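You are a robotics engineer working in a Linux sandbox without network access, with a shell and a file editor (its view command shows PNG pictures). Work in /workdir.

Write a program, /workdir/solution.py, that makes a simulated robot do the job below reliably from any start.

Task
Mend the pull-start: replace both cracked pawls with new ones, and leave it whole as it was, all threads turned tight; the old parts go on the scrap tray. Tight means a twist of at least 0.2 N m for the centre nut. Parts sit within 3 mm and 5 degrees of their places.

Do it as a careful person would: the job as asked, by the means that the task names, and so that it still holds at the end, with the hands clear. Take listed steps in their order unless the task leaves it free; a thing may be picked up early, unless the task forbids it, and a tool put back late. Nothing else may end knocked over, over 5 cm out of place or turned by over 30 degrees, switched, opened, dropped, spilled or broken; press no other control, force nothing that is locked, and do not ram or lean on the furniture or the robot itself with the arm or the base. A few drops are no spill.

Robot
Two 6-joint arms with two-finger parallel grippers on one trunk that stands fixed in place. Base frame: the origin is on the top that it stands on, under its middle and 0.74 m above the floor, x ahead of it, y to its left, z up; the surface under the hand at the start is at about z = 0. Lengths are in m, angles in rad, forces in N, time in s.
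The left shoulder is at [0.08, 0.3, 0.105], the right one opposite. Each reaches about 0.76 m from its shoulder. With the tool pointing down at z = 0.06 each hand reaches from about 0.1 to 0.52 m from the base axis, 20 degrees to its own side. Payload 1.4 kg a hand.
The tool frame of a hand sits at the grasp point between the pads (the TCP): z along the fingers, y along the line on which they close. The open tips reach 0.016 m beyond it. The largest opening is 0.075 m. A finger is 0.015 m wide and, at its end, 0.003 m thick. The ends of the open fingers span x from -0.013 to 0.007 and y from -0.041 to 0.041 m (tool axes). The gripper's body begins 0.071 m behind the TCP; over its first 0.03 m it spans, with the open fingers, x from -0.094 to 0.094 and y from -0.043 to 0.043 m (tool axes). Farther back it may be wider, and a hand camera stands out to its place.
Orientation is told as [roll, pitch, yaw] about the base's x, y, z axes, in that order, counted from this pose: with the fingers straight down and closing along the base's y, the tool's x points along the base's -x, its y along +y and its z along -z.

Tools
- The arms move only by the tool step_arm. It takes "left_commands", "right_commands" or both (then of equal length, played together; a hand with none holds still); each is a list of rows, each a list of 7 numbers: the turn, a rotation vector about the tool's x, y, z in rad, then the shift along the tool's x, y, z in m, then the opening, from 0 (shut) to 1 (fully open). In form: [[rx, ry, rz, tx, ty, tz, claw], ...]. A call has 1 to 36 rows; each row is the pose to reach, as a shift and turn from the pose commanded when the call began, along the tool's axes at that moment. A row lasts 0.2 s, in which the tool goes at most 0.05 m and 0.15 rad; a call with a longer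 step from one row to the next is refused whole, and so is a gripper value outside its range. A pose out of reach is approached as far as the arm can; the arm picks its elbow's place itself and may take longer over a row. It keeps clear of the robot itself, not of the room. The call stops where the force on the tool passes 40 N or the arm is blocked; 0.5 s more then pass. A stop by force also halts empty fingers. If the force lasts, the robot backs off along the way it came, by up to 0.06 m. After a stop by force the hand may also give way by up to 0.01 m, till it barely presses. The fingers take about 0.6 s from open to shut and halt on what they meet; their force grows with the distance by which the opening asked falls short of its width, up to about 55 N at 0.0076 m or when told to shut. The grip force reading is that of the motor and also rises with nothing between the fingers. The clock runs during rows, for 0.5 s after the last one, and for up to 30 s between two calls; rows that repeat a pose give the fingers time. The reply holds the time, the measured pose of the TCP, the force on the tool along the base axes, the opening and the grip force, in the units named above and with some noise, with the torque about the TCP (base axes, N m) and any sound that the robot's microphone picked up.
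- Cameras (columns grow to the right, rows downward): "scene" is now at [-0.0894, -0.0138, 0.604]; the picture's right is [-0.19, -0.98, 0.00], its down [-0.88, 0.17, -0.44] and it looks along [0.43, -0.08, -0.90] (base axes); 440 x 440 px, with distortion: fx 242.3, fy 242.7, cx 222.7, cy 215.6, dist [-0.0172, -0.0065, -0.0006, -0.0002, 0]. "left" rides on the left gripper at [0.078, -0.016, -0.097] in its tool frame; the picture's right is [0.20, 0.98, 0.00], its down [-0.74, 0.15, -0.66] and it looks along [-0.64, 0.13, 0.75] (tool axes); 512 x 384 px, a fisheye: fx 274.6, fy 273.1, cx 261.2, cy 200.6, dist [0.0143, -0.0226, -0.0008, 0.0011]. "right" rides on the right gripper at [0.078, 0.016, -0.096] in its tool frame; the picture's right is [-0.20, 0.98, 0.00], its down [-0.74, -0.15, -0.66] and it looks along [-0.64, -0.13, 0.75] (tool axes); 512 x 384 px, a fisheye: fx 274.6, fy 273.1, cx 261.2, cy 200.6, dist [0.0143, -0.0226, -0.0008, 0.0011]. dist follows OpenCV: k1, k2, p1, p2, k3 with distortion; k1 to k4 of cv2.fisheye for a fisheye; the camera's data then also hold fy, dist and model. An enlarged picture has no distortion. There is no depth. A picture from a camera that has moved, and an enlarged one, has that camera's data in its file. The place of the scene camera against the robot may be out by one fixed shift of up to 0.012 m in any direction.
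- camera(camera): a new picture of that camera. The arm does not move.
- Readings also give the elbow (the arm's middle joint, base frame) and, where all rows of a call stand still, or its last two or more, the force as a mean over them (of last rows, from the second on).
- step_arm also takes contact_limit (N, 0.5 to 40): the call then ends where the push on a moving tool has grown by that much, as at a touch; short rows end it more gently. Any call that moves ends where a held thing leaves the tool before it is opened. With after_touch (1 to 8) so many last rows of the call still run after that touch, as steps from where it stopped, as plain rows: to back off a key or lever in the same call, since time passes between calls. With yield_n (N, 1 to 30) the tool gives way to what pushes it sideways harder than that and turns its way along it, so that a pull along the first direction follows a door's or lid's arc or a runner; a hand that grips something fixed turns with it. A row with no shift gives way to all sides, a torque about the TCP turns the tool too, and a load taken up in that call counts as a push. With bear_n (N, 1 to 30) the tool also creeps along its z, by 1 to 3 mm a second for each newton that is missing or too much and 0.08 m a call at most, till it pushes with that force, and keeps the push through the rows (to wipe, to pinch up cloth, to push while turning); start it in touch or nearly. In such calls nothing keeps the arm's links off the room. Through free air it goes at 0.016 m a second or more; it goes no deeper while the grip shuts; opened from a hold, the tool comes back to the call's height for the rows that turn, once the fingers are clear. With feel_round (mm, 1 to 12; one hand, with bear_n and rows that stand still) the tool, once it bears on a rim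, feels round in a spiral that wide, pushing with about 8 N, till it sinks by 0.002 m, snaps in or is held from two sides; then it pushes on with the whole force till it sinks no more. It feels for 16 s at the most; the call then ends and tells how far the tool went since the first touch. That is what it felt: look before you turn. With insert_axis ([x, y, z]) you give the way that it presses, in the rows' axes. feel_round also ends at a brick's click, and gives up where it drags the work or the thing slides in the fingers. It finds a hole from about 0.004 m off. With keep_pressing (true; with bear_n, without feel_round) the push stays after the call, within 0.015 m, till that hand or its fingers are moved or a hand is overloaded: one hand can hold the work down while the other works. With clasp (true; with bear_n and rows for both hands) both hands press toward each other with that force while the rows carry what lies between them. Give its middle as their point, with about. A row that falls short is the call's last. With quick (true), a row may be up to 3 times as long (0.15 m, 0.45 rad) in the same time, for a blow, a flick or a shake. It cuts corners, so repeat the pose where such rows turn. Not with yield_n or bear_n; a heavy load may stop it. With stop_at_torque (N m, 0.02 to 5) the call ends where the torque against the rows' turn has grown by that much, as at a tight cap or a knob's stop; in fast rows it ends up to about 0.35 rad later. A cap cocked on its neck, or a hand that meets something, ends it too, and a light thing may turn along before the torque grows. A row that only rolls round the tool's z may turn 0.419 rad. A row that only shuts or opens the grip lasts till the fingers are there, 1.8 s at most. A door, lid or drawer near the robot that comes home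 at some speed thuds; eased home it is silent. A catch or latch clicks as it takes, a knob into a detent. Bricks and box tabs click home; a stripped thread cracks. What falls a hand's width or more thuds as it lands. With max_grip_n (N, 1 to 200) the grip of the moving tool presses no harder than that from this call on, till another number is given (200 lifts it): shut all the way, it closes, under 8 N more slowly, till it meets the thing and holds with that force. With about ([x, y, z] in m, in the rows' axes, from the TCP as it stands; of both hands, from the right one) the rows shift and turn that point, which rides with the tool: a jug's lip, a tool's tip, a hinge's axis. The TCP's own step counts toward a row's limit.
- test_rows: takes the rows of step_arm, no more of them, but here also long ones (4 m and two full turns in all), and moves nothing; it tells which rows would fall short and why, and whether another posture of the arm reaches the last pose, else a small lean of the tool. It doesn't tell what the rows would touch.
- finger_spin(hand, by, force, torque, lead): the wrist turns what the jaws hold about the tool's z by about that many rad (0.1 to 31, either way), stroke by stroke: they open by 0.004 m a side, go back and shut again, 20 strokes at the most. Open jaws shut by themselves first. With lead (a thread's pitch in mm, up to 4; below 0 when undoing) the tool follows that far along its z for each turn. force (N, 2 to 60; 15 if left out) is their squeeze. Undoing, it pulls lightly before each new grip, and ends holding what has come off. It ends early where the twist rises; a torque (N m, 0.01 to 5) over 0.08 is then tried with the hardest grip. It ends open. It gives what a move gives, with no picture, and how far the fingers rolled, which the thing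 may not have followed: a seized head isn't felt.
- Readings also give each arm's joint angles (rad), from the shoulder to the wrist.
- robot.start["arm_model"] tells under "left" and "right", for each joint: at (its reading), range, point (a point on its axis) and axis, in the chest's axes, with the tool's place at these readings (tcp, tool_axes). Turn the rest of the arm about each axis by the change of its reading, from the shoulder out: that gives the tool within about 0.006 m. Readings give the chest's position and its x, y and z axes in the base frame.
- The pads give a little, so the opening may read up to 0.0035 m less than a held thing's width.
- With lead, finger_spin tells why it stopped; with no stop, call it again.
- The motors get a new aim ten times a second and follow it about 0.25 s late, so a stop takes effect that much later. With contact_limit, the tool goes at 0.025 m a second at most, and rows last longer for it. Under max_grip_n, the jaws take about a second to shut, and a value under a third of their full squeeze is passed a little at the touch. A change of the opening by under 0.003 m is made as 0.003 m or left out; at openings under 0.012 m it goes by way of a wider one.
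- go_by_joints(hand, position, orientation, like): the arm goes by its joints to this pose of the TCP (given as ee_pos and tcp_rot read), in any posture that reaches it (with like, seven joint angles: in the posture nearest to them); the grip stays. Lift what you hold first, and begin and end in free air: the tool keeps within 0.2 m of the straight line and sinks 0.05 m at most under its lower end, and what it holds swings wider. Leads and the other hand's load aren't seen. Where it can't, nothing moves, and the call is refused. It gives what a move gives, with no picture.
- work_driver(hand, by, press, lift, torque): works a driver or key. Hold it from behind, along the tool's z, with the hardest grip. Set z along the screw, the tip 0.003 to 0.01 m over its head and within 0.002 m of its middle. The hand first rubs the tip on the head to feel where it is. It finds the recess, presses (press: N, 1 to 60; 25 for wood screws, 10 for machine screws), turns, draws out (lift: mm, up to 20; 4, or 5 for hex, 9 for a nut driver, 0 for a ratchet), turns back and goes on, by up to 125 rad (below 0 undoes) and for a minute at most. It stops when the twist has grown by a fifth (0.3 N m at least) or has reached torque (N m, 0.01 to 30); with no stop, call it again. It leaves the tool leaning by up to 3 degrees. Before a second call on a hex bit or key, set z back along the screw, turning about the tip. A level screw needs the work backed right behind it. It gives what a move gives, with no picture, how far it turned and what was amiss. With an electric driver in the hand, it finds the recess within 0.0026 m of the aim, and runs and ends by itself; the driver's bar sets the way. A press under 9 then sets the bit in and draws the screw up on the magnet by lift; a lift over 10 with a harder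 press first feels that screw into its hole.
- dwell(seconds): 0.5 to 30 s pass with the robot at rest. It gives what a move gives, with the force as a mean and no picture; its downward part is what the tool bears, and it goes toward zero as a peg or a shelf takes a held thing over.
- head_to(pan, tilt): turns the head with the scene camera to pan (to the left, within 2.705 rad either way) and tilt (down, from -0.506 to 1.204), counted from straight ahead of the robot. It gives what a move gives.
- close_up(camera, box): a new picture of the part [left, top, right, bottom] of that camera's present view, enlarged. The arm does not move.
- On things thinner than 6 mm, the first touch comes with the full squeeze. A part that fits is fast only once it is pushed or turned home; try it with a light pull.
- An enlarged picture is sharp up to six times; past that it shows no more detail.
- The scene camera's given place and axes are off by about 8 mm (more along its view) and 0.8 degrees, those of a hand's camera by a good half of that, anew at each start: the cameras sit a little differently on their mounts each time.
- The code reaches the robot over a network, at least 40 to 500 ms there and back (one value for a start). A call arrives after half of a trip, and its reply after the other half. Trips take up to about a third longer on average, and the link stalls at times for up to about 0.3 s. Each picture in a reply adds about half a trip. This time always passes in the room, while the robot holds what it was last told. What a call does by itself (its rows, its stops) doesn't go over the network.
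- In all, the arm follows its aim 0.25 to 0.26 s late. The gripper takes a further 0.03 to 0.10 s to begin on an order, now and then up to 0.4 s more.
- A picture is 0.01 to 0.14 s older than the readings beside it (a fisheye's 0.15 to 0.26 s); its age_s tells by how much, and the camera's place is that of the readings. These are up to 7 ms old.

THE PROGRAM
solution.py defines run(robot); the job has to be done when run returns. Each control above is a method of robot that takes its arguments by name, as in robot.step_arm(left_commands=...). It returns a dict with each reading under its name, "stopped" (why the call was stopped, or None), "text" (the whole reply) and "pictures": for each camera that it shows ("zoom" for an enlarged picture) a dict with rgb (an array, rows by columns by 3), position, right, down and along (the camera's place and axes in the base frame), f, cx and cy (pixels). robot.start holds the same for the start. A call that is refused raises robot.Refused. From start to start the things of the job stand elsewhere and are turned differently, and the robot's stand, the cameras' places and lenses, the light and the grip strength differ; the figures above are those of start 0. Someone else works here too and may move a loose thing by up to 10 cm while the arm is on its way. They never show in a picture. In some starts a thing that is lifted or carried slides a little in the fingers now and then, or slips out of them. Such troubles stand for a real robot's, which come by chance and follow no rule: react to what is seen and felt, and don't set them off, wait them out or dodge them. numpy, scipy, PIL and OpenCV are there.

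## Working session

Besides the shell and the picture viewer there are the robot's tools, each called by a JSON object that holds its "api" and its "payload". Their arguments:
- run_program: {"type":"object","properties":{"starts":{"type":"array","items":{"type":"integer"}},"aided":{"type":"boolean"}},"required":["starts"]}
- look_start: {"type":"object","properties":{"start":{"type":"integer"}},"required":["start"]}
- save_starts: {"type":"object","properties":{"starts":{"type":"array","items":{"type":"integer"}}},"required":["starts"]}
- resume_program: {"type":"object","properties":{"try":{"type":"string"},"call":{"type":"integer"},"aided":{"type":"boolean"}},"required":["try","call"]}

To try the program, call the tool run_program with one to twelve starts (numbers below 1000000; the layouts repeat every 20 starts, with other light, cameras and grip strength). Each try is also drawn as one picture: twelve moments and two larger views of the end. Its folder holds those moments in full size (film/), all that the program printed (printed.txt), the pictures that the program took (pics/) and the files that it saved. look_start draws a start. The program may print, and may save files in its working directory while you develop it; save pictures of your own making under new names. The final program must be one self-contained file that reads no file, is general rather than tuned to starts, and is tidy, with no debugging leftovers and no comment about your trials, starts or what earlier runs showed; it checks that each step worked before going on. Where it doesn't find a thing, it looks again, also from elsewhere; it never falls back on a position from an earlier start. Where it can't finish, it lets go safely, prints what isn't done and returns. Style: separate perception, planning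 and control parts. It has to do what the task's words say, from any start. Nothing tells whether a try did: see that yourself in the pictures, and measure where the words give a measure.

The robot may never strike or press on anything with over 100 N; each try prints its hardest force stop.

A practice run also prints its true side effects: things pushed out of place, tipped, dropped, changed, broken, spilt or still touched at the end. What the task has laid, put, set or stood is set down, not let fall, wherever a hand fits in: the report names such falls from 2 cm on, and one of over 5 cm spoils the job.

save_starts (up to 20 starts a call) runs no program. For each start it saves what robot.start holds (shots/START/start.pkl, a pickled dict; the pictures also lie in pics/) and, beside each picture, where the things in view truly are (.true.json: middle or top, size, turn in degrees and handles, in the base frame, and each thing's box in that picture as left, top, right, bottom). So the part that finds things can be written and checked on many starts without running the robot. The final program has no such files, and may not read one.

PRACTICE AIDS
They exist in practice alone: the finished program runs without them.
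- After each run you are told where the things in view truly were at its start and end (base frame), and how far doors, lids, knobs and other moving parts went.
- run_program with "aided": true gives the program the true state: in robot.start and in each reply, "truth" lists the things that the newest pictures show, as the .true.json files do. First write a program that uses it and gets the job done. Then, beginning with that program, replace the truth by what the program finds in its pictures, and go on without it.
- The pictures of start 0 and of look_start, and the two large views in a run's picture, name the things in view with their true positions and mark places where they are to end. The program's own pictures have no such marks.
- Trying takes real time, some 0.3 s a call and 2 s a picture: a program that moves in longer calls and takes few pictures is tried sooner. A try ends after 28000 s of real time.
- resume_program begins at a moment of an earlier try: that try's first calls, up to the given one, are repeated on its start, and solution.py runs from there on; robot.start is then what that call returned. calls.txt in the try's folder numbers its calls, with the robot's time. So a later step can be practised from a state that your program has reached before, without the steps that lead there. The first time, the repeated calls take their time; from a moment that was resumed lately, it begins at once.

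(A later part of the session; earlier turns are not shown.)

```bash
cd /workdir; cat src/25_outlines.py; cat /tmp/t.py
```

```text
# ---------------------------------------------------------------------------------------------
# Perception: the shapes of the things.  Heights of the housing count from the table.
# ---------------------------------------------------------------------------------------------

BOARD_TOP, REEL_TOP, PIN_TOP, STUD_TOP = 11 * MM, 41 * MM, 52 * MM, 82 * MM
TIP = 16 * MM                      # how far the fingers reach beyond the tool point
FULL_OPENING = 75 * MM
TURN = np.arange(0, 360, 3) * DEG


class Rim(Outline):
    """The green rim of the housing with its three lugs."""
    shade = "green"
    height, inner, outer, reel = 34 * MM, 70.06 * MM, 76 * MM, 64 * MM

    def __init__(self):
        between_lugs = np.abs(wrap(3 * TURN)) > 45 * DEG
        outside, holes = [arc(self.outer, self.height, TURN[between_lugs])], []
        for number, angle in enumerate(np.array([0, 120, 240]) * DEG):
            way = np.array([np.cos(angle), np.sin(angle)])
            around = np.arange(-80, 81, 10) * DEG
            if number == 0:                    # the rope's guide stands out beyond this lug
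                around = around[np.abs(around) > 65 * DEG]
            outside.append(arc(9.94 * MM, self.height, angle + around, 82.2 * MM * way))
            holes.append(arc(2.9 * MM, self.height, TURN[::8], 84.3 * MM * way, sense=-1))
        self.inside = arc(self.inner, 34.85 * MM, TURN, sense=-1)
        self.outside, self.holes = join(*outside), join(*holes)

    def edges(self, eye):
        edges = join(self.inside, only(self.outside, facing(self.outside, eye) < 0),
                     only(self.holes, facing(self.holes, eye) > 0))
        sight = eye - edges.points
        over_reel = edges.points + sight * (REEL_TOP - edges.points[:, 2:]) / sight[:, 2:]
        return only(edges, np.linalg.norm(over_reel[:, :2], axis=1) > self.reel)


class Fingers(Outline):
    """The ends of the two dark fingers, in the tool's axes."""
    shade = "light"
    faintest = 2.0
    # Corners of one finger: x, y beyond its pad, z.
    far_edge = np.array([[-6.4, 0, 14.35], [-18.7, 0.07, 1.2], [-31.2, 0.9, -12.6]]) * MM
    back = np.array([[5.3, 2.87, 14.8], [5.2, 5.65, -0.3], [5.1, 7.5, -10.3]]) * MM
    point = np.array([[4.4, 0.9, 16], [4.4, 1.9, 16]]) * MM

    def __init__(self, opening):
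        lines = []
        for side in (-1, 1):
            far, back, point = ((corners + [0, opening / 2, 0]) * [1, side, 1]
                                for corners in (self.far_edge, self.back, self.point))
            lines += [line(*far[:2], (0, -side, 0), 12, -1), line(*far[1:], (0, -side, 0), 8, -1),
                      line(*back[:2], (0, side, 0), 12, -1), line(*back[1:], (0, side, 0), 6, -1),
                      line(*point, UP, 8, -1)]
        self.lines = join(*lines)

    def edges(self, eye):
        return self.lines


def behind_fingers(tool, opening, eye):
    """A test for points that the fingers may hide from the eye."""
    to_tool = inverse(tool)
    eye = carry(to_tool, eye)

    def hidden(points):
        points = carry(to_tool, points)
        x, y, z = np.moveaxis(points[:, None] + np.linspace(0.01, 0.7, 90)[:, None]
                              * (eye - points)[:, None], -1, 0)
        rise = TIP - z
        depth = np.abs(y) - opening / 2
        thickness = np.maximum(3.5 * MM + 0.19 * rise, 0.42 * rise - 2 * MM)
        inside = ((rise > -0.7 * MM) & (depth > -0.5 * MM) & (depth < thickness + 0.7 * MM)
                  & (x < 6.5 * MM + 0.07 * rise) & (x > -7.5 * MM - 0.95 * rise))
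        body = (z < -55 * MM) & (x < 20 * MM)
        return (inside | body).any(1)
    return hidden


def behind_rim(housing, eye, hidden):
    """Widens such a test to the points beside the housing that its rim hides."""
    def test(points):
        sight = eye - points
        crossing = points + sight * (Rim.height - points[:, 2:]) / sight[:, 2:]
        covered = np.linalg.norm(crossing[:, :2] - housing[:2, 3], axis=1) < Rim.outer + MM
        return hidden(points) | covered & (points[:, 2] < Rim.height)
    return test


class Prism(Outline):
    """A low body with upright, bevelled walls, known by its silhouette and its tint.

    Sizes are given in millimetres.  The silhouette repeats after a turn of period.
    """

    def __init__(self, contour, foot, top, bevel, period, shade, tint, roughness=0.4, taper=0):
        self.contour, self.period, self.shade, self.tint = contour, period, shade, tint
        self.insets = np.array([bevel + taper, taper, 0, bevel]) * MM
        self.levels = np.array([foot, foot + bevel, top - bevel, top]) * MM
        self.roughness = roughness
        self.radius = np.linalg.norm(contour.points, axis=1).max()
        self.middle = UP * self.levels.mean()
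        self.corners = np.vstack([contour.points, contour.points + UP * top * MM])
        self.face = 0.7 * contour.points + UP * top * MM

    def edges(self, eye):
        points, outward = self.contour.points, self.contour.outward
        towards = eye - points
        corner = np.argmin(np.outer(towards[:, 2], self.insets)
                           + np.outer(np.sum(towards * outward, -1), self.levels), axis=1)
        return self.contour._replace(points=points - self.insets[corner, None] * outward
                                     + self.levels[corner, None] * UP)

    def search(self, view, near, radius, hidden=None):
        """Likely poses within radius of a pose, at its height and tilt, the best first."""
        step = max(0.7 * MM, radius / 100)
        cells = int((radius + self.radius) / step) + 2
        axis = np.arange(-cells, cells + 1) * step
        x, y, z = carry(near, self.middle)
        grid = np.stack(np.meshgrid(x + axis, y + axis, z), -1)[:, :, 0]
        power = 2 if self.shade == "colour" else 1
        field = self._slopes(view, grid, step) ** power
        turns = np.arange(-self.period / 2, self.period / 2, 10 * DEG) if self.period else [0]
        poses = [near @ turn(UP * angle) for angle in turns]
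        scores = [signal.correlate(field, self._stencil(view, pose, step, power, hidden), "same", "fft").real
                  for pose in poses]
        inside = np.abs(axis) <= radius
        best = np.max(scores, 0) * inside * inside[:, None]
        highest = ndimage.maximum_filter(best, int(self.radius / step / 2) * 2 + 1)
        peaks = sorted(map(tuple, np.argwhere((best == highest) & (best > 0.15))), key=lambda peak: -best[peak])
        return [shift(axis[column], axis[row]) @ poses[np.argmax([score[row, column] for score in scores])]
                for row, column in peaks[:5]]

    def _slopes(self, view, grid, step):
        """The way in which the shade falls over a level grid, as complex numbers of up to unit size."""
        pixels = view.pixels(grid)
        blur = max(0.5, 0.5 * step / MM * view.pixels_per_mm(shift(*grid.mean((0, 1)))))
        image = sample(view.blurred("light" if self.shade == "colour" else self.shade, blur), pixels)
        field = -(cv2.Sobel(image, -1, 1, 0) + 1j * cv2.Sobel(image, -1, 0, 1)) / 8
        return field / (np.abs(field) + 0.7 * self.faintest) * view.shows(pixels)

    def _stencil(self, view, pose, step, power, hidden):
        """The silhouette's outward directions, laid out on such a grid."""
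        edges = self.edges(carry(inverse(pose), view.pose[:3, 3]))
        if hidden is not None:
            edges = only(edges, ~hidden(carry(pose, edges.points)))
        middle = carry(pose, self.middle)
        places = view.on_level(view.pixels(edges.points, pose), middle[2]) - middle
        half = int(np.abs(places[:, :2]).max(initial=step) / step) + 1
        stencil = np.zeros((2 * half + 1,) * 2, complex)
        columns, rows = np.round(places[:, :2] / step).astype(int).T + half
        weights = edges.sense if power == 1 else np.ones(len(places))
        np.add.at(stencil, (rows, columns), weights * (edges.outward @ pose[:2, :3].T @ [1, 1j]) ** power)
        return stencil / max(np.abs(weights).sum(), 20)

    def match(self, view, pose, doubt, expected=None, hidden=None, first_reach=1.6):
        """A fit whose support is nil unless enough of the thing shows and its tint is right."""
        reaches = np.geomspace(max(first_reach, 2 * self.roughness), self.roughness, 5)
        reaches = np.maximum(reaches * view.pixels_per_mm(pose), np.linspace(3, 1.5, 5))
        fit = self.fit(view, pose, doubt, reaches, expected, hidden)
        face = carry(fit.pose, self.face)
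        face = face[view.shows(view.pixels(face)) & (True if hidden is None else ~hidden(face))]
        if len(fit.pixels) < 0.25 * len(self.contour.points) or len(face) < 5:
            return fit._replace(support=0.0)
        r, g, b = np.median(sample(view.rgb, view.pixels(face)[None])[0], 0) + 1
        record("tint", shade=self.shade, rgb=(r, g, b), support=fit.support)  # DEV
        return fit if self.tint(g / r, b / r) else fit._replace(support=0.0)


class Pawl(Prism):
    """A pawl: its top face with the hole, and the foot of the walls that are turned to the eye."""

    def __init__(self, shade, tint, roughness):
        super().__init__(PAWL_CONTOUR, 0, 12, 0.85, 360 * DEG, shade, tint, roughness)
        self.hole = arc(2.75 * MM, 11.55 * MM, TURN[::5], PAWL_HOLE[:2], sense=-1)

    def edges(self, eye):
        silhouette = super().edges(eye)
        top = np.where(silhouette.points[:, 2:] > self.middle[2], silhouette.points,
                       self.contour.points + UP * self.levels[2])
        foot = only(silhouette, facing(silhouette, eye) > 0.12)
        return join(silhouette._replace(points=top), foot._replace(sense=0 * foot.sense), self.hole)


class Wire(Prism):
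    """A prism in any attitude: all of its edges that are in sight, and a ring on its foot or top."""
    faintest, ample = 2.0, 4.0

    def __init__(self, prism, rings):
        inset = prism.insets[-1] / 3
        contour = prism.contour._replace(points=prism.contour.points - inset * prism.contour.outward)
        super().__init__(contour, *(prism.levels[[0, -1]] + [inset, -inset]) / MM, 0, prism.period, "colour",
                         prism.tint, 1.0)
        self.rings, self.face = rings, 0.7 * contour.points + self.middle
        self.stout = np.ptp(self.levels) > 3 * MM
        self.sure = 0.7 if self.stout else 0.6         # the least support that is believed
        self.bent = np.sum(contour.outward * np.roll(contour.outward, 1, 0), -1) < np.cos(25 * DEG)

    def edges(self, eye):
        contour, (foot, top) = self.contour, self.levels[[0, -1]]
        shown, edges = facing(contour, eye - self.middle) > 0, []
        for level, way, ring in zip((foot, top), (-1, 1), self.rings):
            face_on = way * unit(eye - level * UP)[2]
            edges.append(only(contour._replace(points=contour.points + level * UP), shown | (face_on > 0)))
            edges += [ring] * int(face_on > 0.3)
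        flanks = (shown != np.roll(shown, 1)) | (shown & self.bent)
        joints = (contour.points + np.roll(contour.points, 1, 0)) / 2
        for point, outward in zip(joints[flanks], contour.outward[flanks]):
            edges.append(line(point + foot * UP, point + top * UP, outward, int((top - foot) / MM)))
        edges = join(*edges)
        return edges._replace(sense=0 * edges.sense)

    def attitudes(self, sight, yaw):
        """The turns with which a thing rests on a face or its edge, and those with which it may lean."""
        def tilted(tilts, step):
            return [turn(UP * way) @ turn(ACROSS * tilt * DEG) for tilt in tilts for way in TURN[::step]]

        if not self.period:
            overturned = [turn(ALONG * np.pi)] + tilted([90], 5) if self.stout else []
            return [np.eye(4)] + overturned, tilted([15, 35, 55, 75], 10)
        rolled = [turn(UP * way) @ turn(ALONG * roll) for way in (yaw, yaw + np.pi) for roll in TURN[::15]]
        level_axis = unit(np.cross(sight, carry(turn(UP * yaw), ALONG)))
        return rolled[::2], [turn(level_axis * pitch * DEG) @ turned
                             for pitch in range(-54, 55, 18) for turned in rolled]

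    def find(self, view, guess, hidden=None):
        """Of the attitudes that look roughly like the guess, the one that explains the most edges."""
        scale, middle = view.pixels_per_mm(guess), carry(guess, self.middle)
        reach = max(7, 0.45 * self.radius / MM) * scale

        def merit(fit):
            if not fit.support or np.linalg.eigvalsh(np.cov(fit.pixels.T))[0] < (2.5 * scale) ** 2:
                return 0.0             # a thing seen edge on cannot be told from any straight edge
            return len({tuple(cell) for cell in np.round(fit.pixels / scale)}) * fit.support

        def leaning_merit(fit):
            return merit(fit) * (0.83 if self.period else 0.9 - 0.25 * np.sin(tilt_of(fit.pose)) ** 2)

        def best_of(turns, tilt, worth):
            fits = []
            for turned in turns:
                start = shift(*middle) @ turned @ shift(*-self.middle)
                doubt = spread(np.hypot(tilt, 10 * turned[2, :3]) * [1, 1, 1 if self.period else 0.01], 6)
                for pose in (start, self.slide(view, start, reach, hidden, grain=10)):
                    fits.append((self.match(view, pose, doubt, hidden=hidden, first_reach=2.5), doubt))
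            fits.sort(key=lambda pair: -worth(pair[0]))
            return max((self.match(view, fit.pose, doubt, hidden=hidden) for fit, doubt in fits[:7]), key=worth)

        resting, leaning = self.attitudes(middle - view.pose[:3, 3], yaw_of(guess))
        resting, leaning = best_of(resting, 0.2, merit), best_of(leaning + [pose_of(guess[:3, :3])], 10, leaning_merit)
        note("      merits", round(merit(resting)), round(leaning_merit(leaning)))  # DEV
        best = leaning if leaning_merit(leaning) > merit(resting) else resting
        return best if merit(best) else best._replace(support=0.0)


class Collar(Outline):
    """The end of the nut's collar, which is in sight only when the nut lies upside down."""
    faintest, ample = 2.0, 4.0

    def edges(self, eye):
        return arc(8 * MM, 0, TURN[::2], sense=0)

    def shows(self, view, pose, hidden):
        reaches = np.maximum(np.array([0.8, 0.6, 0.4]) * view.pixels_per_mm(pose), 1.5)
        return self.fit(view, pose, spread(0.1, 0.3), reaches, hidden=hidden).support > 0.3


def polygon(corners, spacing):
    """The straight edges through corners that run counterclockwise round a thing, in millimetres."""
    corners = np.c_[corners, np.zeros(len(corners))] * MM
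    return join(*(line(start, end, np.cross(end - start, UP),
                       max(2, int(np.linalg.norm(end - start) / MM / spacing)))
                  for start, end in zip(corners, corners[1:])))


def disc(radius, sense=1):
    return arc(radius * MM, 0, TURN, sense=sense)


def ring(radius, height, centre=(0, 0)):
    return arc(radius * MM, height * MM, TURN[::int(np.ceil(15 / radius))], centre)


RIM, COLLAR = Rim(), Collar()
PAWL_HOLE = np.array([-14 * MM, 0, 0])
PAWL_CONTOUR = join(arc(6.5 * MM, 0, np.arange(94, 270, 7.5) * DEG, PAWL_HOLE[:2]),
                    polygon([(-14, -6.5), (18.5, -6.5), (20.5, -3.5), (12.6, 6.5), (-14, 6.5)], 0.9))
TRAY_CONTOUR = polygon([(-54.5, -45.5), (54.5, -45.5), (60.5, -39.5), (60.5, 39.5), (54.5, 45.5),
                        (-54.5, 45.5), (-60.5, 39.5), (-60.5, -39.5), (-54.5, -45.5)], 3)


class Kind:
    """A kind of thing: how it looks and how it is gripped.  Sizes are given in millimetres.

    The fingertips go to the height tips of a part that lies level.  A hub (radius, top) may stand
    out of it.  Rolled over by same_after, it serves as well as before.
    """

    def __init__(self, name, outline, rings=None, width=0, tips=0, hub=None, same_after=360 * DEG):
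        self.name, self.outline, self.same_after = name, outline, same_after
        self.wire = rings and Wire(outline, rings)
        self.width, self.grip = width * MM, UP * tips * MM
        self.hub = hub and [size * MM for size in hub]
        self.height = self.hub[1] if hub else outline.levels[-1]
        self.core = UP * 0.75 * self.hub[1] if hub else outline.middle


PAWL_RINGS = [ring(2.75, height, PAWL_HOLE[:2]) for height in (0.45, 11.55)]
NEW_PAWL = Kind("new pawl", Pawl("light", lambda g, b: g > 0.85 and b > 0.65, 0.4), PAWL_RINGS, 13, 4)
OLD_PAWL = Kind("cracked pawl", Pawl("brown", lambda g, b: 0.5 < g < 0.9 and b < 0.65, 0.6), PAWL_RINGS, 13, 4,
                same_after=90 * DEG)
RETAINER = Kind("retainer", Prism(disc(32, 0), 1.2, 1.2, 0, 0, "colour", lambda g, b: g > 0.8 and b > 0.65, 0.6),
                [ring(4.5, 0), join(ring(11.7, 12), ring(4.5, 12))], 24, 4.5, hub=(12, 12))
WASHER = Kind("washer", Prism(disc(14), 0, 7, 0.8, 0, "red", lambda g, b: g < 0.6),
              [ring(4.6, 0.3), ring(4.6, 6.7)], 28, 1.5, same_after=180 * DEG)
NUT_RINGS = [ring(8, 0), ring(4.2, 14)]
NUT = Kind("nut", Prism(disc(14), 4, 14, 0.6, 0, "brass", lambda g, b: g > 0.62 and b < 0.7 * g, 0.8),
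           NUT_RINGS, 28, 3.5)
# Seen from straight above, the brass mirrors the lamp and looks white.
GLARING_NUT = Kind("nut", Prism(disc(14), 4, 14, 0.6, 0, "light", lambda g, b: g > 0.85, 0.8), NUT_RINGS, 28, 3.5)
TRAY = Kind("scrap tray", Prism(TRAY_CONTOUR, 3, 25.5, 1.5, 180 * DEG, "ruddy", lambda g, b: g < 0.6, 2, taper=3))
exec(open('/workdir/dev/env.py').read())
import json,os
from PIL import Image
def pic(run,n):
    f=glob.glob(f'/workdir/runs/{run}/pics/{n:03d}_*.png')[0]; j=json.load(open(f[:-3]+'json')); j['rgb']=np.array(Image.open(f).convert('RGB'))
    v=View(j); v.pose=v.told_pose; return v
bench=Bench(flat(0.265,0.1,0,0)); H=Hand.__new__(Hand); H.bench=bench; H.housing=bench.housing
for n,(u,w) in {299:(97,105),312:(95,106),362:(117,63),396:(101,103),309:(110,92),371:(110,98),374:(102,103),409:(102,105)}.items():
    v=pic('025_start5415',n); p=v.on_level(np.array([u,w])/200*v.size,0.016)
    bench.housing.pose=flat(0.265,-0.1,0,0)
    th=Thing(NUT,flat(*p[:2],0.025)@turn(ALONG*np.pi)); out=[]
    for k in (NUT,GLARING_NUT):
        t=time.process_time(); f,r=H._fit_near(v,th,k,None); out.append((round(f.support,2),r,round(tilt_of(f.pose)/DEG),(carry(f.pose,k.outline.middle)-p).round(4)*1000,round(time.process_time()-t,1)))
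    print(n,*out)
def collar(v,guess):
    f=NUT.outline.match(v,guess,spread([.2,.2,.1],[5,5,.3]))
    o=f.pose@turned_about(NUT.outline.middle,ALONG*np.pi); reaches=np.maximum(np.array([0.8,0.6,0.4])*v.pixels_per_mm(o),1.5)
    return round(f.support,2),round(COLLAR.fit(v,o,spread(0.1,0.3),reaches).support,2)
for n,(u,w) in {306:(100,97),319:(100,97),368:(100,98),403:(100,98),305:(28,131),318:(28,131)}.items():
    v=pic('025_start5415',n); p=v.on_level(np.array([u,w])/200*v.size,0.02); g=NUT.outline.search(v,flat(*p[:2],0.011),0.01)[0]; print('head, overturned',n,collar(v,g),v.pixels_per_mm(g).round(1))
res=[]
for run in sorted(os.listdir('/workdir/runs')):
    if run[:3] not in('015','016','018','023') or not os.path.exists(f'/workdir/runs/{run}/log.pkl'): continue
    L=load(run)['log']; T=None; seen=0
    for e in L:
        if e['kind']=='truth':
            for t in e['truth']:
                if t['name']=='centre nut': T=t
        if e['kind']=='view' and e['name']=='scene' and T and not T.get('tilt') and seen<3:
            v=unpack(e['view']); p=np.array(T['centre'])
            if v.size[0]>0 and v.pixels_per_mm(shift(*p))>1 and v.shows(v.pixels(p[None])).all() and (p[2]<0.06 or seen==0):
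                g=NUT.outline.search(v,flat(*p[:2],p[2]-0.007),0.012)
                if g:
                    c=collar(v,g[0])
                    if c[0]>0.6: res.append((c[1],round(float(v.pixels_per_mm(g[0])),1))); seen+=1
print('upright',len(res),sorted(res)[-8:])
```

```bash
cd /workdir; cat src/50_eyes.py
```

```text
# ---------------------------------------------------------------------------------------------
# Perception: looking with the head and with the hands
# ---------------------------------------------------------------------------------------------

SURE = 0.6                         # the share of an outline that has to agree with the picture
CLEAR = 0.9                        # a share that leaves no doubt about which way up a thing lies
LEANING = 8 * DEG                  # a thing that is tilted less is taken to lie level


def askew(first, second):
    return tilt_of(inverse(first) @ second) > 1.5 * LEANING


def blobs(mask, least):
    """The pixels (column, row) of each connected patch, the largest first."""
    labels, count = ndimage.label(mask)
    sizes = np.bincount(labels.ravel(), minlength=count + 1)
    order = [n for n in np.argsort(-sizes) if n and sizes[n] >= least]
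    return [np.argwhere(labels == n)[:, ::-1] for n in order[:12]]


def is_green(view):
    r, g, b = np.moveaxis(view.rgb, -1, 0)
    return (g - b > 0.3 * g) & (g - r > 0.12 * g) & (g > 25)


def at_height(view, pose, point, height):
    """The pose, slid along the line of sight till a point that rides with it is at this height."""
    return shift(*(view.on_level(view.pixels(point), height) - point)) @ pose


def grounded(view, bench, kind, guess):
    """The guess, slid along the line of sight till it rests on something."""
    middle = kind.outline.middle
    pixel, point = view.pixels(middle, guess), carry(guess, middle)
    if kind.name in LOOSE_ON_STUD:
        higher = view.on_level(pixel, LOOSE_ON_STUD[kind.name][2, 3] + middle[2])
        if bench.on_stud(higher):
            return flat(*(higher - middle))
    for _ in range(4):
        pose = bench.resting(kind, point, yaw_of(guess))
        centre = carry(pose, middle)
        point = np.r_[point[:2] + (view.on_level(pixel, centre[2]) - centre)[:2], centre[2]]
    return pose


def touching(view, bench, kind, pose):
    """A tumbled thing's pose, slid along the line of sight till it first comes to a floor."""
    height = Rim.height
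    for _ in range(3):
        pose = at_height(view, pose, lowest_corner(kind, pose), height)
        height = bench.floor(carry(pose, kind.core))[0]
    return pose


def fit_resting(view, kind, guess, hidden):
    """The fit of a thing that lies about as guessed."""
    tilt = 3 if tilt_of(guess) > LEANING else 0.2
    spin = 10 if kind.outline.period else 0.1
    height = 0.3 if view.pose[2, 3] > 0.4 else 3       # from afar a thing's size says little about its height
    fit = kind.outline.match(view, guess, spread([tilt, tilt, spin], [5, 5, height]), hidden=hidden)
    if kind.name == NUT.name and fit.support > SURE:
        overturned = fit.pose @ turned_about(kind.outline.middle, ALONG * np.pi)
        if COLLAR.shows(view, overturned, hidden):
            return fit._replace(pose=overturned)
    return fit


def fit_tumbled(view, kind, guess, hidden):
    """The fit of a thing that lies about there in any attitude, told as upright as its kind allows."""
    fit, middle = kind.wire.find(view, guess, hidden), kind.outline.middle
    alike = [fit.pose @ turned_about(middle, ALONG * roll) for roll in np.arange(0, 6, kind.same_after)]
    pose = min(alike, key=tilt_of)
    if not kind.outline.period:
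        pose = shift(*pose[:3, 3]) @ turn_between(UP, pose[:3, 2])
    note("   tumbled", kind.name, round(fit.support, 2), round(tilt_of(fit.pose) / DEG), carry(fit.pose, middle) / MM)  # DEV
    record("wire", name=kind.name, guess=guess, pose=fit.pose, support=fit.support)  # DEV
    return fit._replace(pose=pose)


class Camera:
    """Takes whole and enlarged pictures."""

    def __init__(self, robot, name):
        self.robot, self.name = robot, name
        self.whole = View(robot.start["pictures"][name])

    def take(self):
        self.whole = View(self.robot.camera(camera=self.name)["pictures"][self.name])
        return self.whole

    def enlarge(self, point, radius):
        """A close-up round a point of the last whole picture."""
        size = self.whole.size
        half = np.clip(radius / MM * self.whole.pixels_per_mm(shift(*point)), size[0] / 12, size[1] / 2 - 1)
        middle = np.clip(self.whole.pixels(np.array(point)), half, size - half)
        box = [int(value) for value in np.r_[middle - half, middle + half]]
        view = View(self.robot.close_up(camera=self.name, box=box)["pictures"]["zoom"])
        view.pose = self.whole.pose @ inverse(self.whole.told_pose) @ view.told_pose
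        record("view", name=self.name, view=pack(view))  # DEV
        return view

    def hidden(self):
        return None

    def scan(self, bench, kind, tiles, radius, known):
        """Yields the poses of things of a kind within the tiles, but the known ones.

        Those that lie level come first, then the tumbled ones in the order of their likeness.
        """
        hidden, terrain, glimpses, known = self.hidden(), bench.terrain(2 * MM), [], list(known)

        def is_new(pose):
            core = pose @ shift(*kind.core)
            return (all(apart(core, other @ shift(*kind.core)) > 0.012 for other in known)
                    and terrain.under(core[None, :3, 3]) < 0.1)

        def examine(fitter, view, guess):
            rough = fitter(view, kind, guess, hidden) if is_new(guess) else Fit()
            if rough.support < 0.7 * SURE:
                return Fit()
            close = self.enlarge(guess[:3, 3], kind.outline.radius + 0.02)
            guess = guess if fitter is fit_resting else rough.pose
            fit = fitter(close, kind, guess, hidden)
            note("scan", self.name, kind.name, fitter.__name__, dm(to_twist(fit.pose)), round(fit.support, 2))  # DEV
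            return fit if fitter is fit_resting else fit._replace(pose=touching(close, bench, kind, fit.pose))

        def resting():
            for tile in tiles:
                view = self.whole if kind is TRAY else self.enlarge(tile[:3, 3], radius + 0.02)
                for guess in kind.outline.search(view, tile, radius, hidden):
                    above = at_height(view, guess, guess[:3, 3], REEL_TOP)
                    glimpses.append((view, grounded(view, bench, kind, above)))
                    yield examine(fit_resting, *glimpses[-1])

        def tumbled():
            fits = []
            for glimpse in glimpses if kind.wire else []:
                fits.append(examine(fit_tumbled, *glimpse))
                if fits[-1].support > CLEAR:
                    yield fits.pop()
            yield from sorted((fit for fit in fits if fit.support > kind.wire.sure), key=lambda fit: -fit.support)

        for fit in chain(resting(), tumbled()):
            if fit.support > SURE and is_new(fit.pose):
                known.append(fit.pose)
                yield fit.pose


class Head(Camera):
    """The scene camera, whose pose is put right by the rim."""

    def __init__(self, robot):
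        super().__init__(robot, "scene")
        self.error = np.eye(4)

    def take(self):
        view = super().take()
        view.pose = view.told_pose @ self.error
        return view

    def find_housing(self):
        """The pose of the housing, level and with its foot on the table's plane."""
        view = self.take()
        patches = blobs(ndimage.binary_closing(is_green(view), iterations=2), 60)
        for patch in patches[:4]:
            points = view.on_level(patch, Rim.height)[:, :2]
            low, high = points.min(0), points.max(0)
            if not 0.11 < (high - low).max() < 0.24:
                continue
            close = self.enlarge(np.r_[(low + high) / 2, Rim.height], 0.115)
            fit = self._fit_rim(close, (low + high) / 2)
            if fit.support > 0.6:
                housing = flat(*fit.pose[:2, 3], 0, yaw_of(fit.pose))
                self.error = inverse(close.told_pose) @ housing @ inverse(fit.pose) @ close.pose
                view.pose = view.told_pose @ self.error
                return housing
        return None

    def angles(self):
        """Yields at once, and then after each of two turns of the head, to see from elsewhere."""
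        yield
        for pan, tilt in ((-0.3, 1.1), (0.15, 1.0)):
            self.robot.head_to(pan=pan, tilt=tilt)
            yield

    def find(self, bench, kind, near, known):
        """Yields the poses of things of a kind, other than the known ones, starting near a pose."""
        self.take()
        tiles = [bench.board @ shift(x, y, BOARD_TOP) for x in (-0.13, 0.09) for y in (-0.26, 0, 0.26)]
        return self.scan(bench, kind, sorted(tiles, key=lambda tile: apart(tile, near)), 0.14, known)

    @staticmethod
    def _fit_rim(view, middle):
        points = view.on_level(np.argwhere(is_green(view))[:, ::-1], Rim.height)[:, :2]
        for width in (0.03, 0.015, 0.008, 0.005):
            offsets = points - middle
            miss = np.linalg.norm(offsets, axis=1) - (Rim.inner + Rim.outer) / 2
            near = np.abs(miss) < width
            if near.sum() < 50:
                return Fit()
            middle = middle + np.linalg.lstsq(unit(offsets[near]), miss[near], rcond=None)[0]
        lugs = ((points - middle) @ [1, 1j])[(miss > 0.008) & (miss < 0.025)]
        third = np.angle(np.sum(unit(lugs[:, None]) ** 3)) / 3
        fits = [RIM.fit(view, flat(*middle, 0, third + k * 120 * DEG), spread(1.5, 12), (8, 5, 3, 2))
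                for k in range(3)]
        # Of the three lugs, the first is the one with the green rope guide beyond it.
        guide = [sample(view.shade("green"), view.pixels([[[0.096, 0, 0.028]]], fit.pose)).item() for fit in fits]
        return fits[int(np.argmax(guide))]


class Hand(Camera):
    """An arm's camera.  Each whole picture that shows the rim corrects the arm's calibration."""

    def __init__(self, arm, bench):
        super().__init__(arm.robot, arm.side)
        self.arm, self.bench, self.housing = arm, bench, bench.housing
        self.calibrated = False

    def hidden(self):
        return behind_fingers(self.whole.pose @ inverse(self.arm.mount), self.arm.opening, self.whole.pose[:3, 3])

    def find_fingers(self, view, reach):
        """Measures where the camera sits on the hand; false if the fingers are not made out."""
        view.pose, fingers = self.arm.mount, Fingers(self.arm.opening)
        fit = fingers.fit(view, fingers.slide(view, np.eye(4), reach), spread(0.3, 5), (6, 4, 3, 2), np.eye(4))
        note("fingers", self.name, dm(to_twist(fit.pose)), round(fit.support, 2))  # DEV
        if fit.support > SURE:
            self.arm.mount = inverse(fit.pose) @ self.arm.mount
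        return fit.support > SURE

    def look(self):
        """A whole picture; true if the rim in it has put the arm's pose right."""
        arm, view = self.arm, self.take()
        view.pose = arm.pose @ arm.mount
        seen = self._sight_rim(view)
        view.pose = arm.pose @ arm.mount
        record("view", name=self.name, view=pack(view), joints=arm.joints, opening=arm.opening, mount=arm.mount, seen=seen)  # DEV
        return seen

    def locate(self, thing):
        """Sees just where a thing lies that should be near the fingers."""
        if not self.look() and thing.carrier is self.housing:
            raise Lost(self.housing)
        kind, hidden = thing.kind, self.hidden()
        view = self.enlarge(thing.middle, kind.outline.radius + 18 * MM)
        if thing.carrier is None:
            hidden = behind_rim(self.housing.pose, view.pose[:3, 3], hidden)
        fit, rests = self._fit_near(view, thing, kind, hidden)
        if kind is NUT and fit.support < SURE:
            fit, rests = self._fit_near(view, thing, GLARING_NUT, hidden)
        if fit.support < SURE:
            raise Lost(thing)
        thing.lost_at = []
        self.bench.put(thing, fit.pose)
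        if thing.carrier is None and kind is not TRAY and rests:
            thing.settle(self._sight_floor(thing), None)

    def _fit_near(self, view, thing, kind, hidden):
        """The best fit near where a thing should lie, and whether that is one of a thing at rest on its face."""
        guesses = kind.outline.search(view, levelled(thing.pose, kind.outline.middle), 18 * MM, hidden)[:3]
        if thing.carrier is None:
            guesses = [grounded(view, self.bench, kind, guess) for guess in guesses]
        best = max((fit_resting(view, kind, guess, hidden) for guess in guesses),
                   key=lambda fit: fit.support, default=Fit())
        if guesses: note("locate", kind.name, dm(to_twist(inverse(thing.pose) @ best.pose)), round(best.support, 2), round(tilt_of(best.pose) / DEG))  # DEV
        record("fit", what="locate", name=kind.name, guess=thing.pose, pose=best.pose, support=best.support, housing=self.housing.pose)  # DEV
        doubtful = best.support < (CLEAR if kind is NEW_PAWL else SURE)
        if kind.wire and (doubtful or askew(best.pose, thing.pose)):
            other = max((fit_tumbled(view, kind, guess, hidden) for guess in guesses[:1] + [thing.pose]),
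                        key=lambda fit: fit.support)
            if other.support > kind.wire.sure and (best.support < SURE or askew(best.pose, other.pose)):
                return other, False
        return best, True

    def measure_held(self, part):
        """Sees, after a look, how the part sits between the pads; false if it is not made out."""
        outline, hidden = part.kind.outline, self.hidden()
        view = self.enlarge(part.middle, outline.radius + 10 * MM)
        square = turn(UP * (0 if outline.period else yaw_of(inverse(part.local) @ POINTING_DOWN)))
        expected = part.pose @ square
        fits = []
        for pitch in np.array([0, 12, -12, 25, -25]) * DEG:
            start = expected @ turn([0, pitch, 0])
            for pose in (start, outline.slide(view, start, 7 * view.pixels_per_mm(start), hidden)):
                fits.append(outline.match(view, pose, spread([0.7, 6, 0.7], [3, 0.5, 3]), start, hidden, 2.5))
            fit = max(fits, key=lambda fit: fit.support)
            if fit.support > 0.8:
                break
        note("held", part.kind.name, len(fits), dm(to_twist(inverse(expected) @ fit.pose)), round(fit.support, 2))  # DEV
        record("fit", what="held", name=part.kind.name, guess=expected, pose=fit.pose, support=fit.support, housing=self.housing.pose)  # DEV
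        if fit.support > SURE:
            part.settle(fit.pose @ inverse(square), self.arm)
        return fit.support > SURE

    def _sight_floor(self, part):
        """Puts the arm's height right by a part that lies on the bench; returns the part's pose as it then is."""
        arm, pose, point = self.arm, part.pose, lowest_corner(part.kind, part.pose)
        miss, tool = self.bench.floor(point)[0] - point[2], arm.pose
        if abs(miss) > 8 * MM or abs(self.bench.inside_board(point)[0]) < 0.008:
            return pose
        to_tool = twist_map(inverse(tool) @ shift(*point))
        arm.calibration.sighted(arm.joints, raised(tool, miss),
                                to_tool @ np.diag(spread(20, [200, 200, 0.8]) ** 2) @ to_tool.T)
        note("   floor", round(miss / MM, 1), dm(to_twist(inverse(tool) @ arm.pose)))  # DEV
        return arm.pose @ inverse(tool) @ pose

    def _sight_rim(self, view):
        arm, housing = self.arm, self.housing.pose
        tool, hidden = arm.pose, self.hidden()
        if self.housing.touched and self.calibrated and apart(tool, housing) > 0.1:
            return False
        to_housing = twist_map(inverse(housing) @ tool)
        doubt = np.sqrt(np.diag(to_housing @ arm.calibration.doubt(arm.joints) @ to_housing.T))
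        if self.housing.touched:
            doubt = np.hypot(doubt, spread([0, 0, 4], [3, 3, 0]))
        unsure = 3 * doubt[3:].max() / MM * view.pixels_per_mm(housing)
        start = housing
        if unsure > 4:
            start = RIM.slide(view, housing, min(unsure, 45), hidden)
        reaches, doubt = (9, 6, 4, 2.5, 1.5) if unsure > 8 else (5, 3, 1.5), 2 * doubt + spread(0.2, 1)
        fit = RIM.fit(view, start, doubt, reaches, housing, hidden, noise=0.5)
        if self.housing.touched:
            turned = RIM.fit(view, RIM.spin(view, fit.pose, 58 * DEG, hidden), doubt, (5, 3, 1.5), None, hidden, 0.5)
            note("   spin", len(fit.pixels), len(turned.pixels), round(yaw_of(inverse(fit.pose) @ turned.pose) / DEG, 1))  # DEV
            fit = turned if len(turned.pixels) > len(fit.pixels) + 7 else fit
        note("rim", self.name, round(unsure, 1), len(fit.pixels), round(fit.support, 2), dm(to_twist(inverse(tool) @ housing @ inverse(fit.pose) @ tool)))  # DEV
        if len(fit.pixels) < 50 or fit.support < 0.7:
            return False
        if self.housing.touched:
            axis = carry(fit.pose, (0, 0, Rim.height))
            housing = self.housing.pose = flat(*axis[:2], 0, yaw_of(fit.pose))
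            self.housing.touched = False
        to_tool = np.linalg.inv(to_housing)
        cover = to_tool @ np.linalg.inv(fit.information + np.diag(spread(20, 100) ** -2.0)) @ to_tool.T
        arm.calibration.sighted(arm.joints, housing @ inverse(fit.pose) @ tool,
                                cover + np.diag(spread(0.05, 0.05) ** 2))
        record("sighting", side=self.name, joints=arm.joints, tool=housing @ inverse(fit.pose) @ tool, cover=cover)  # DEV
        return True
```

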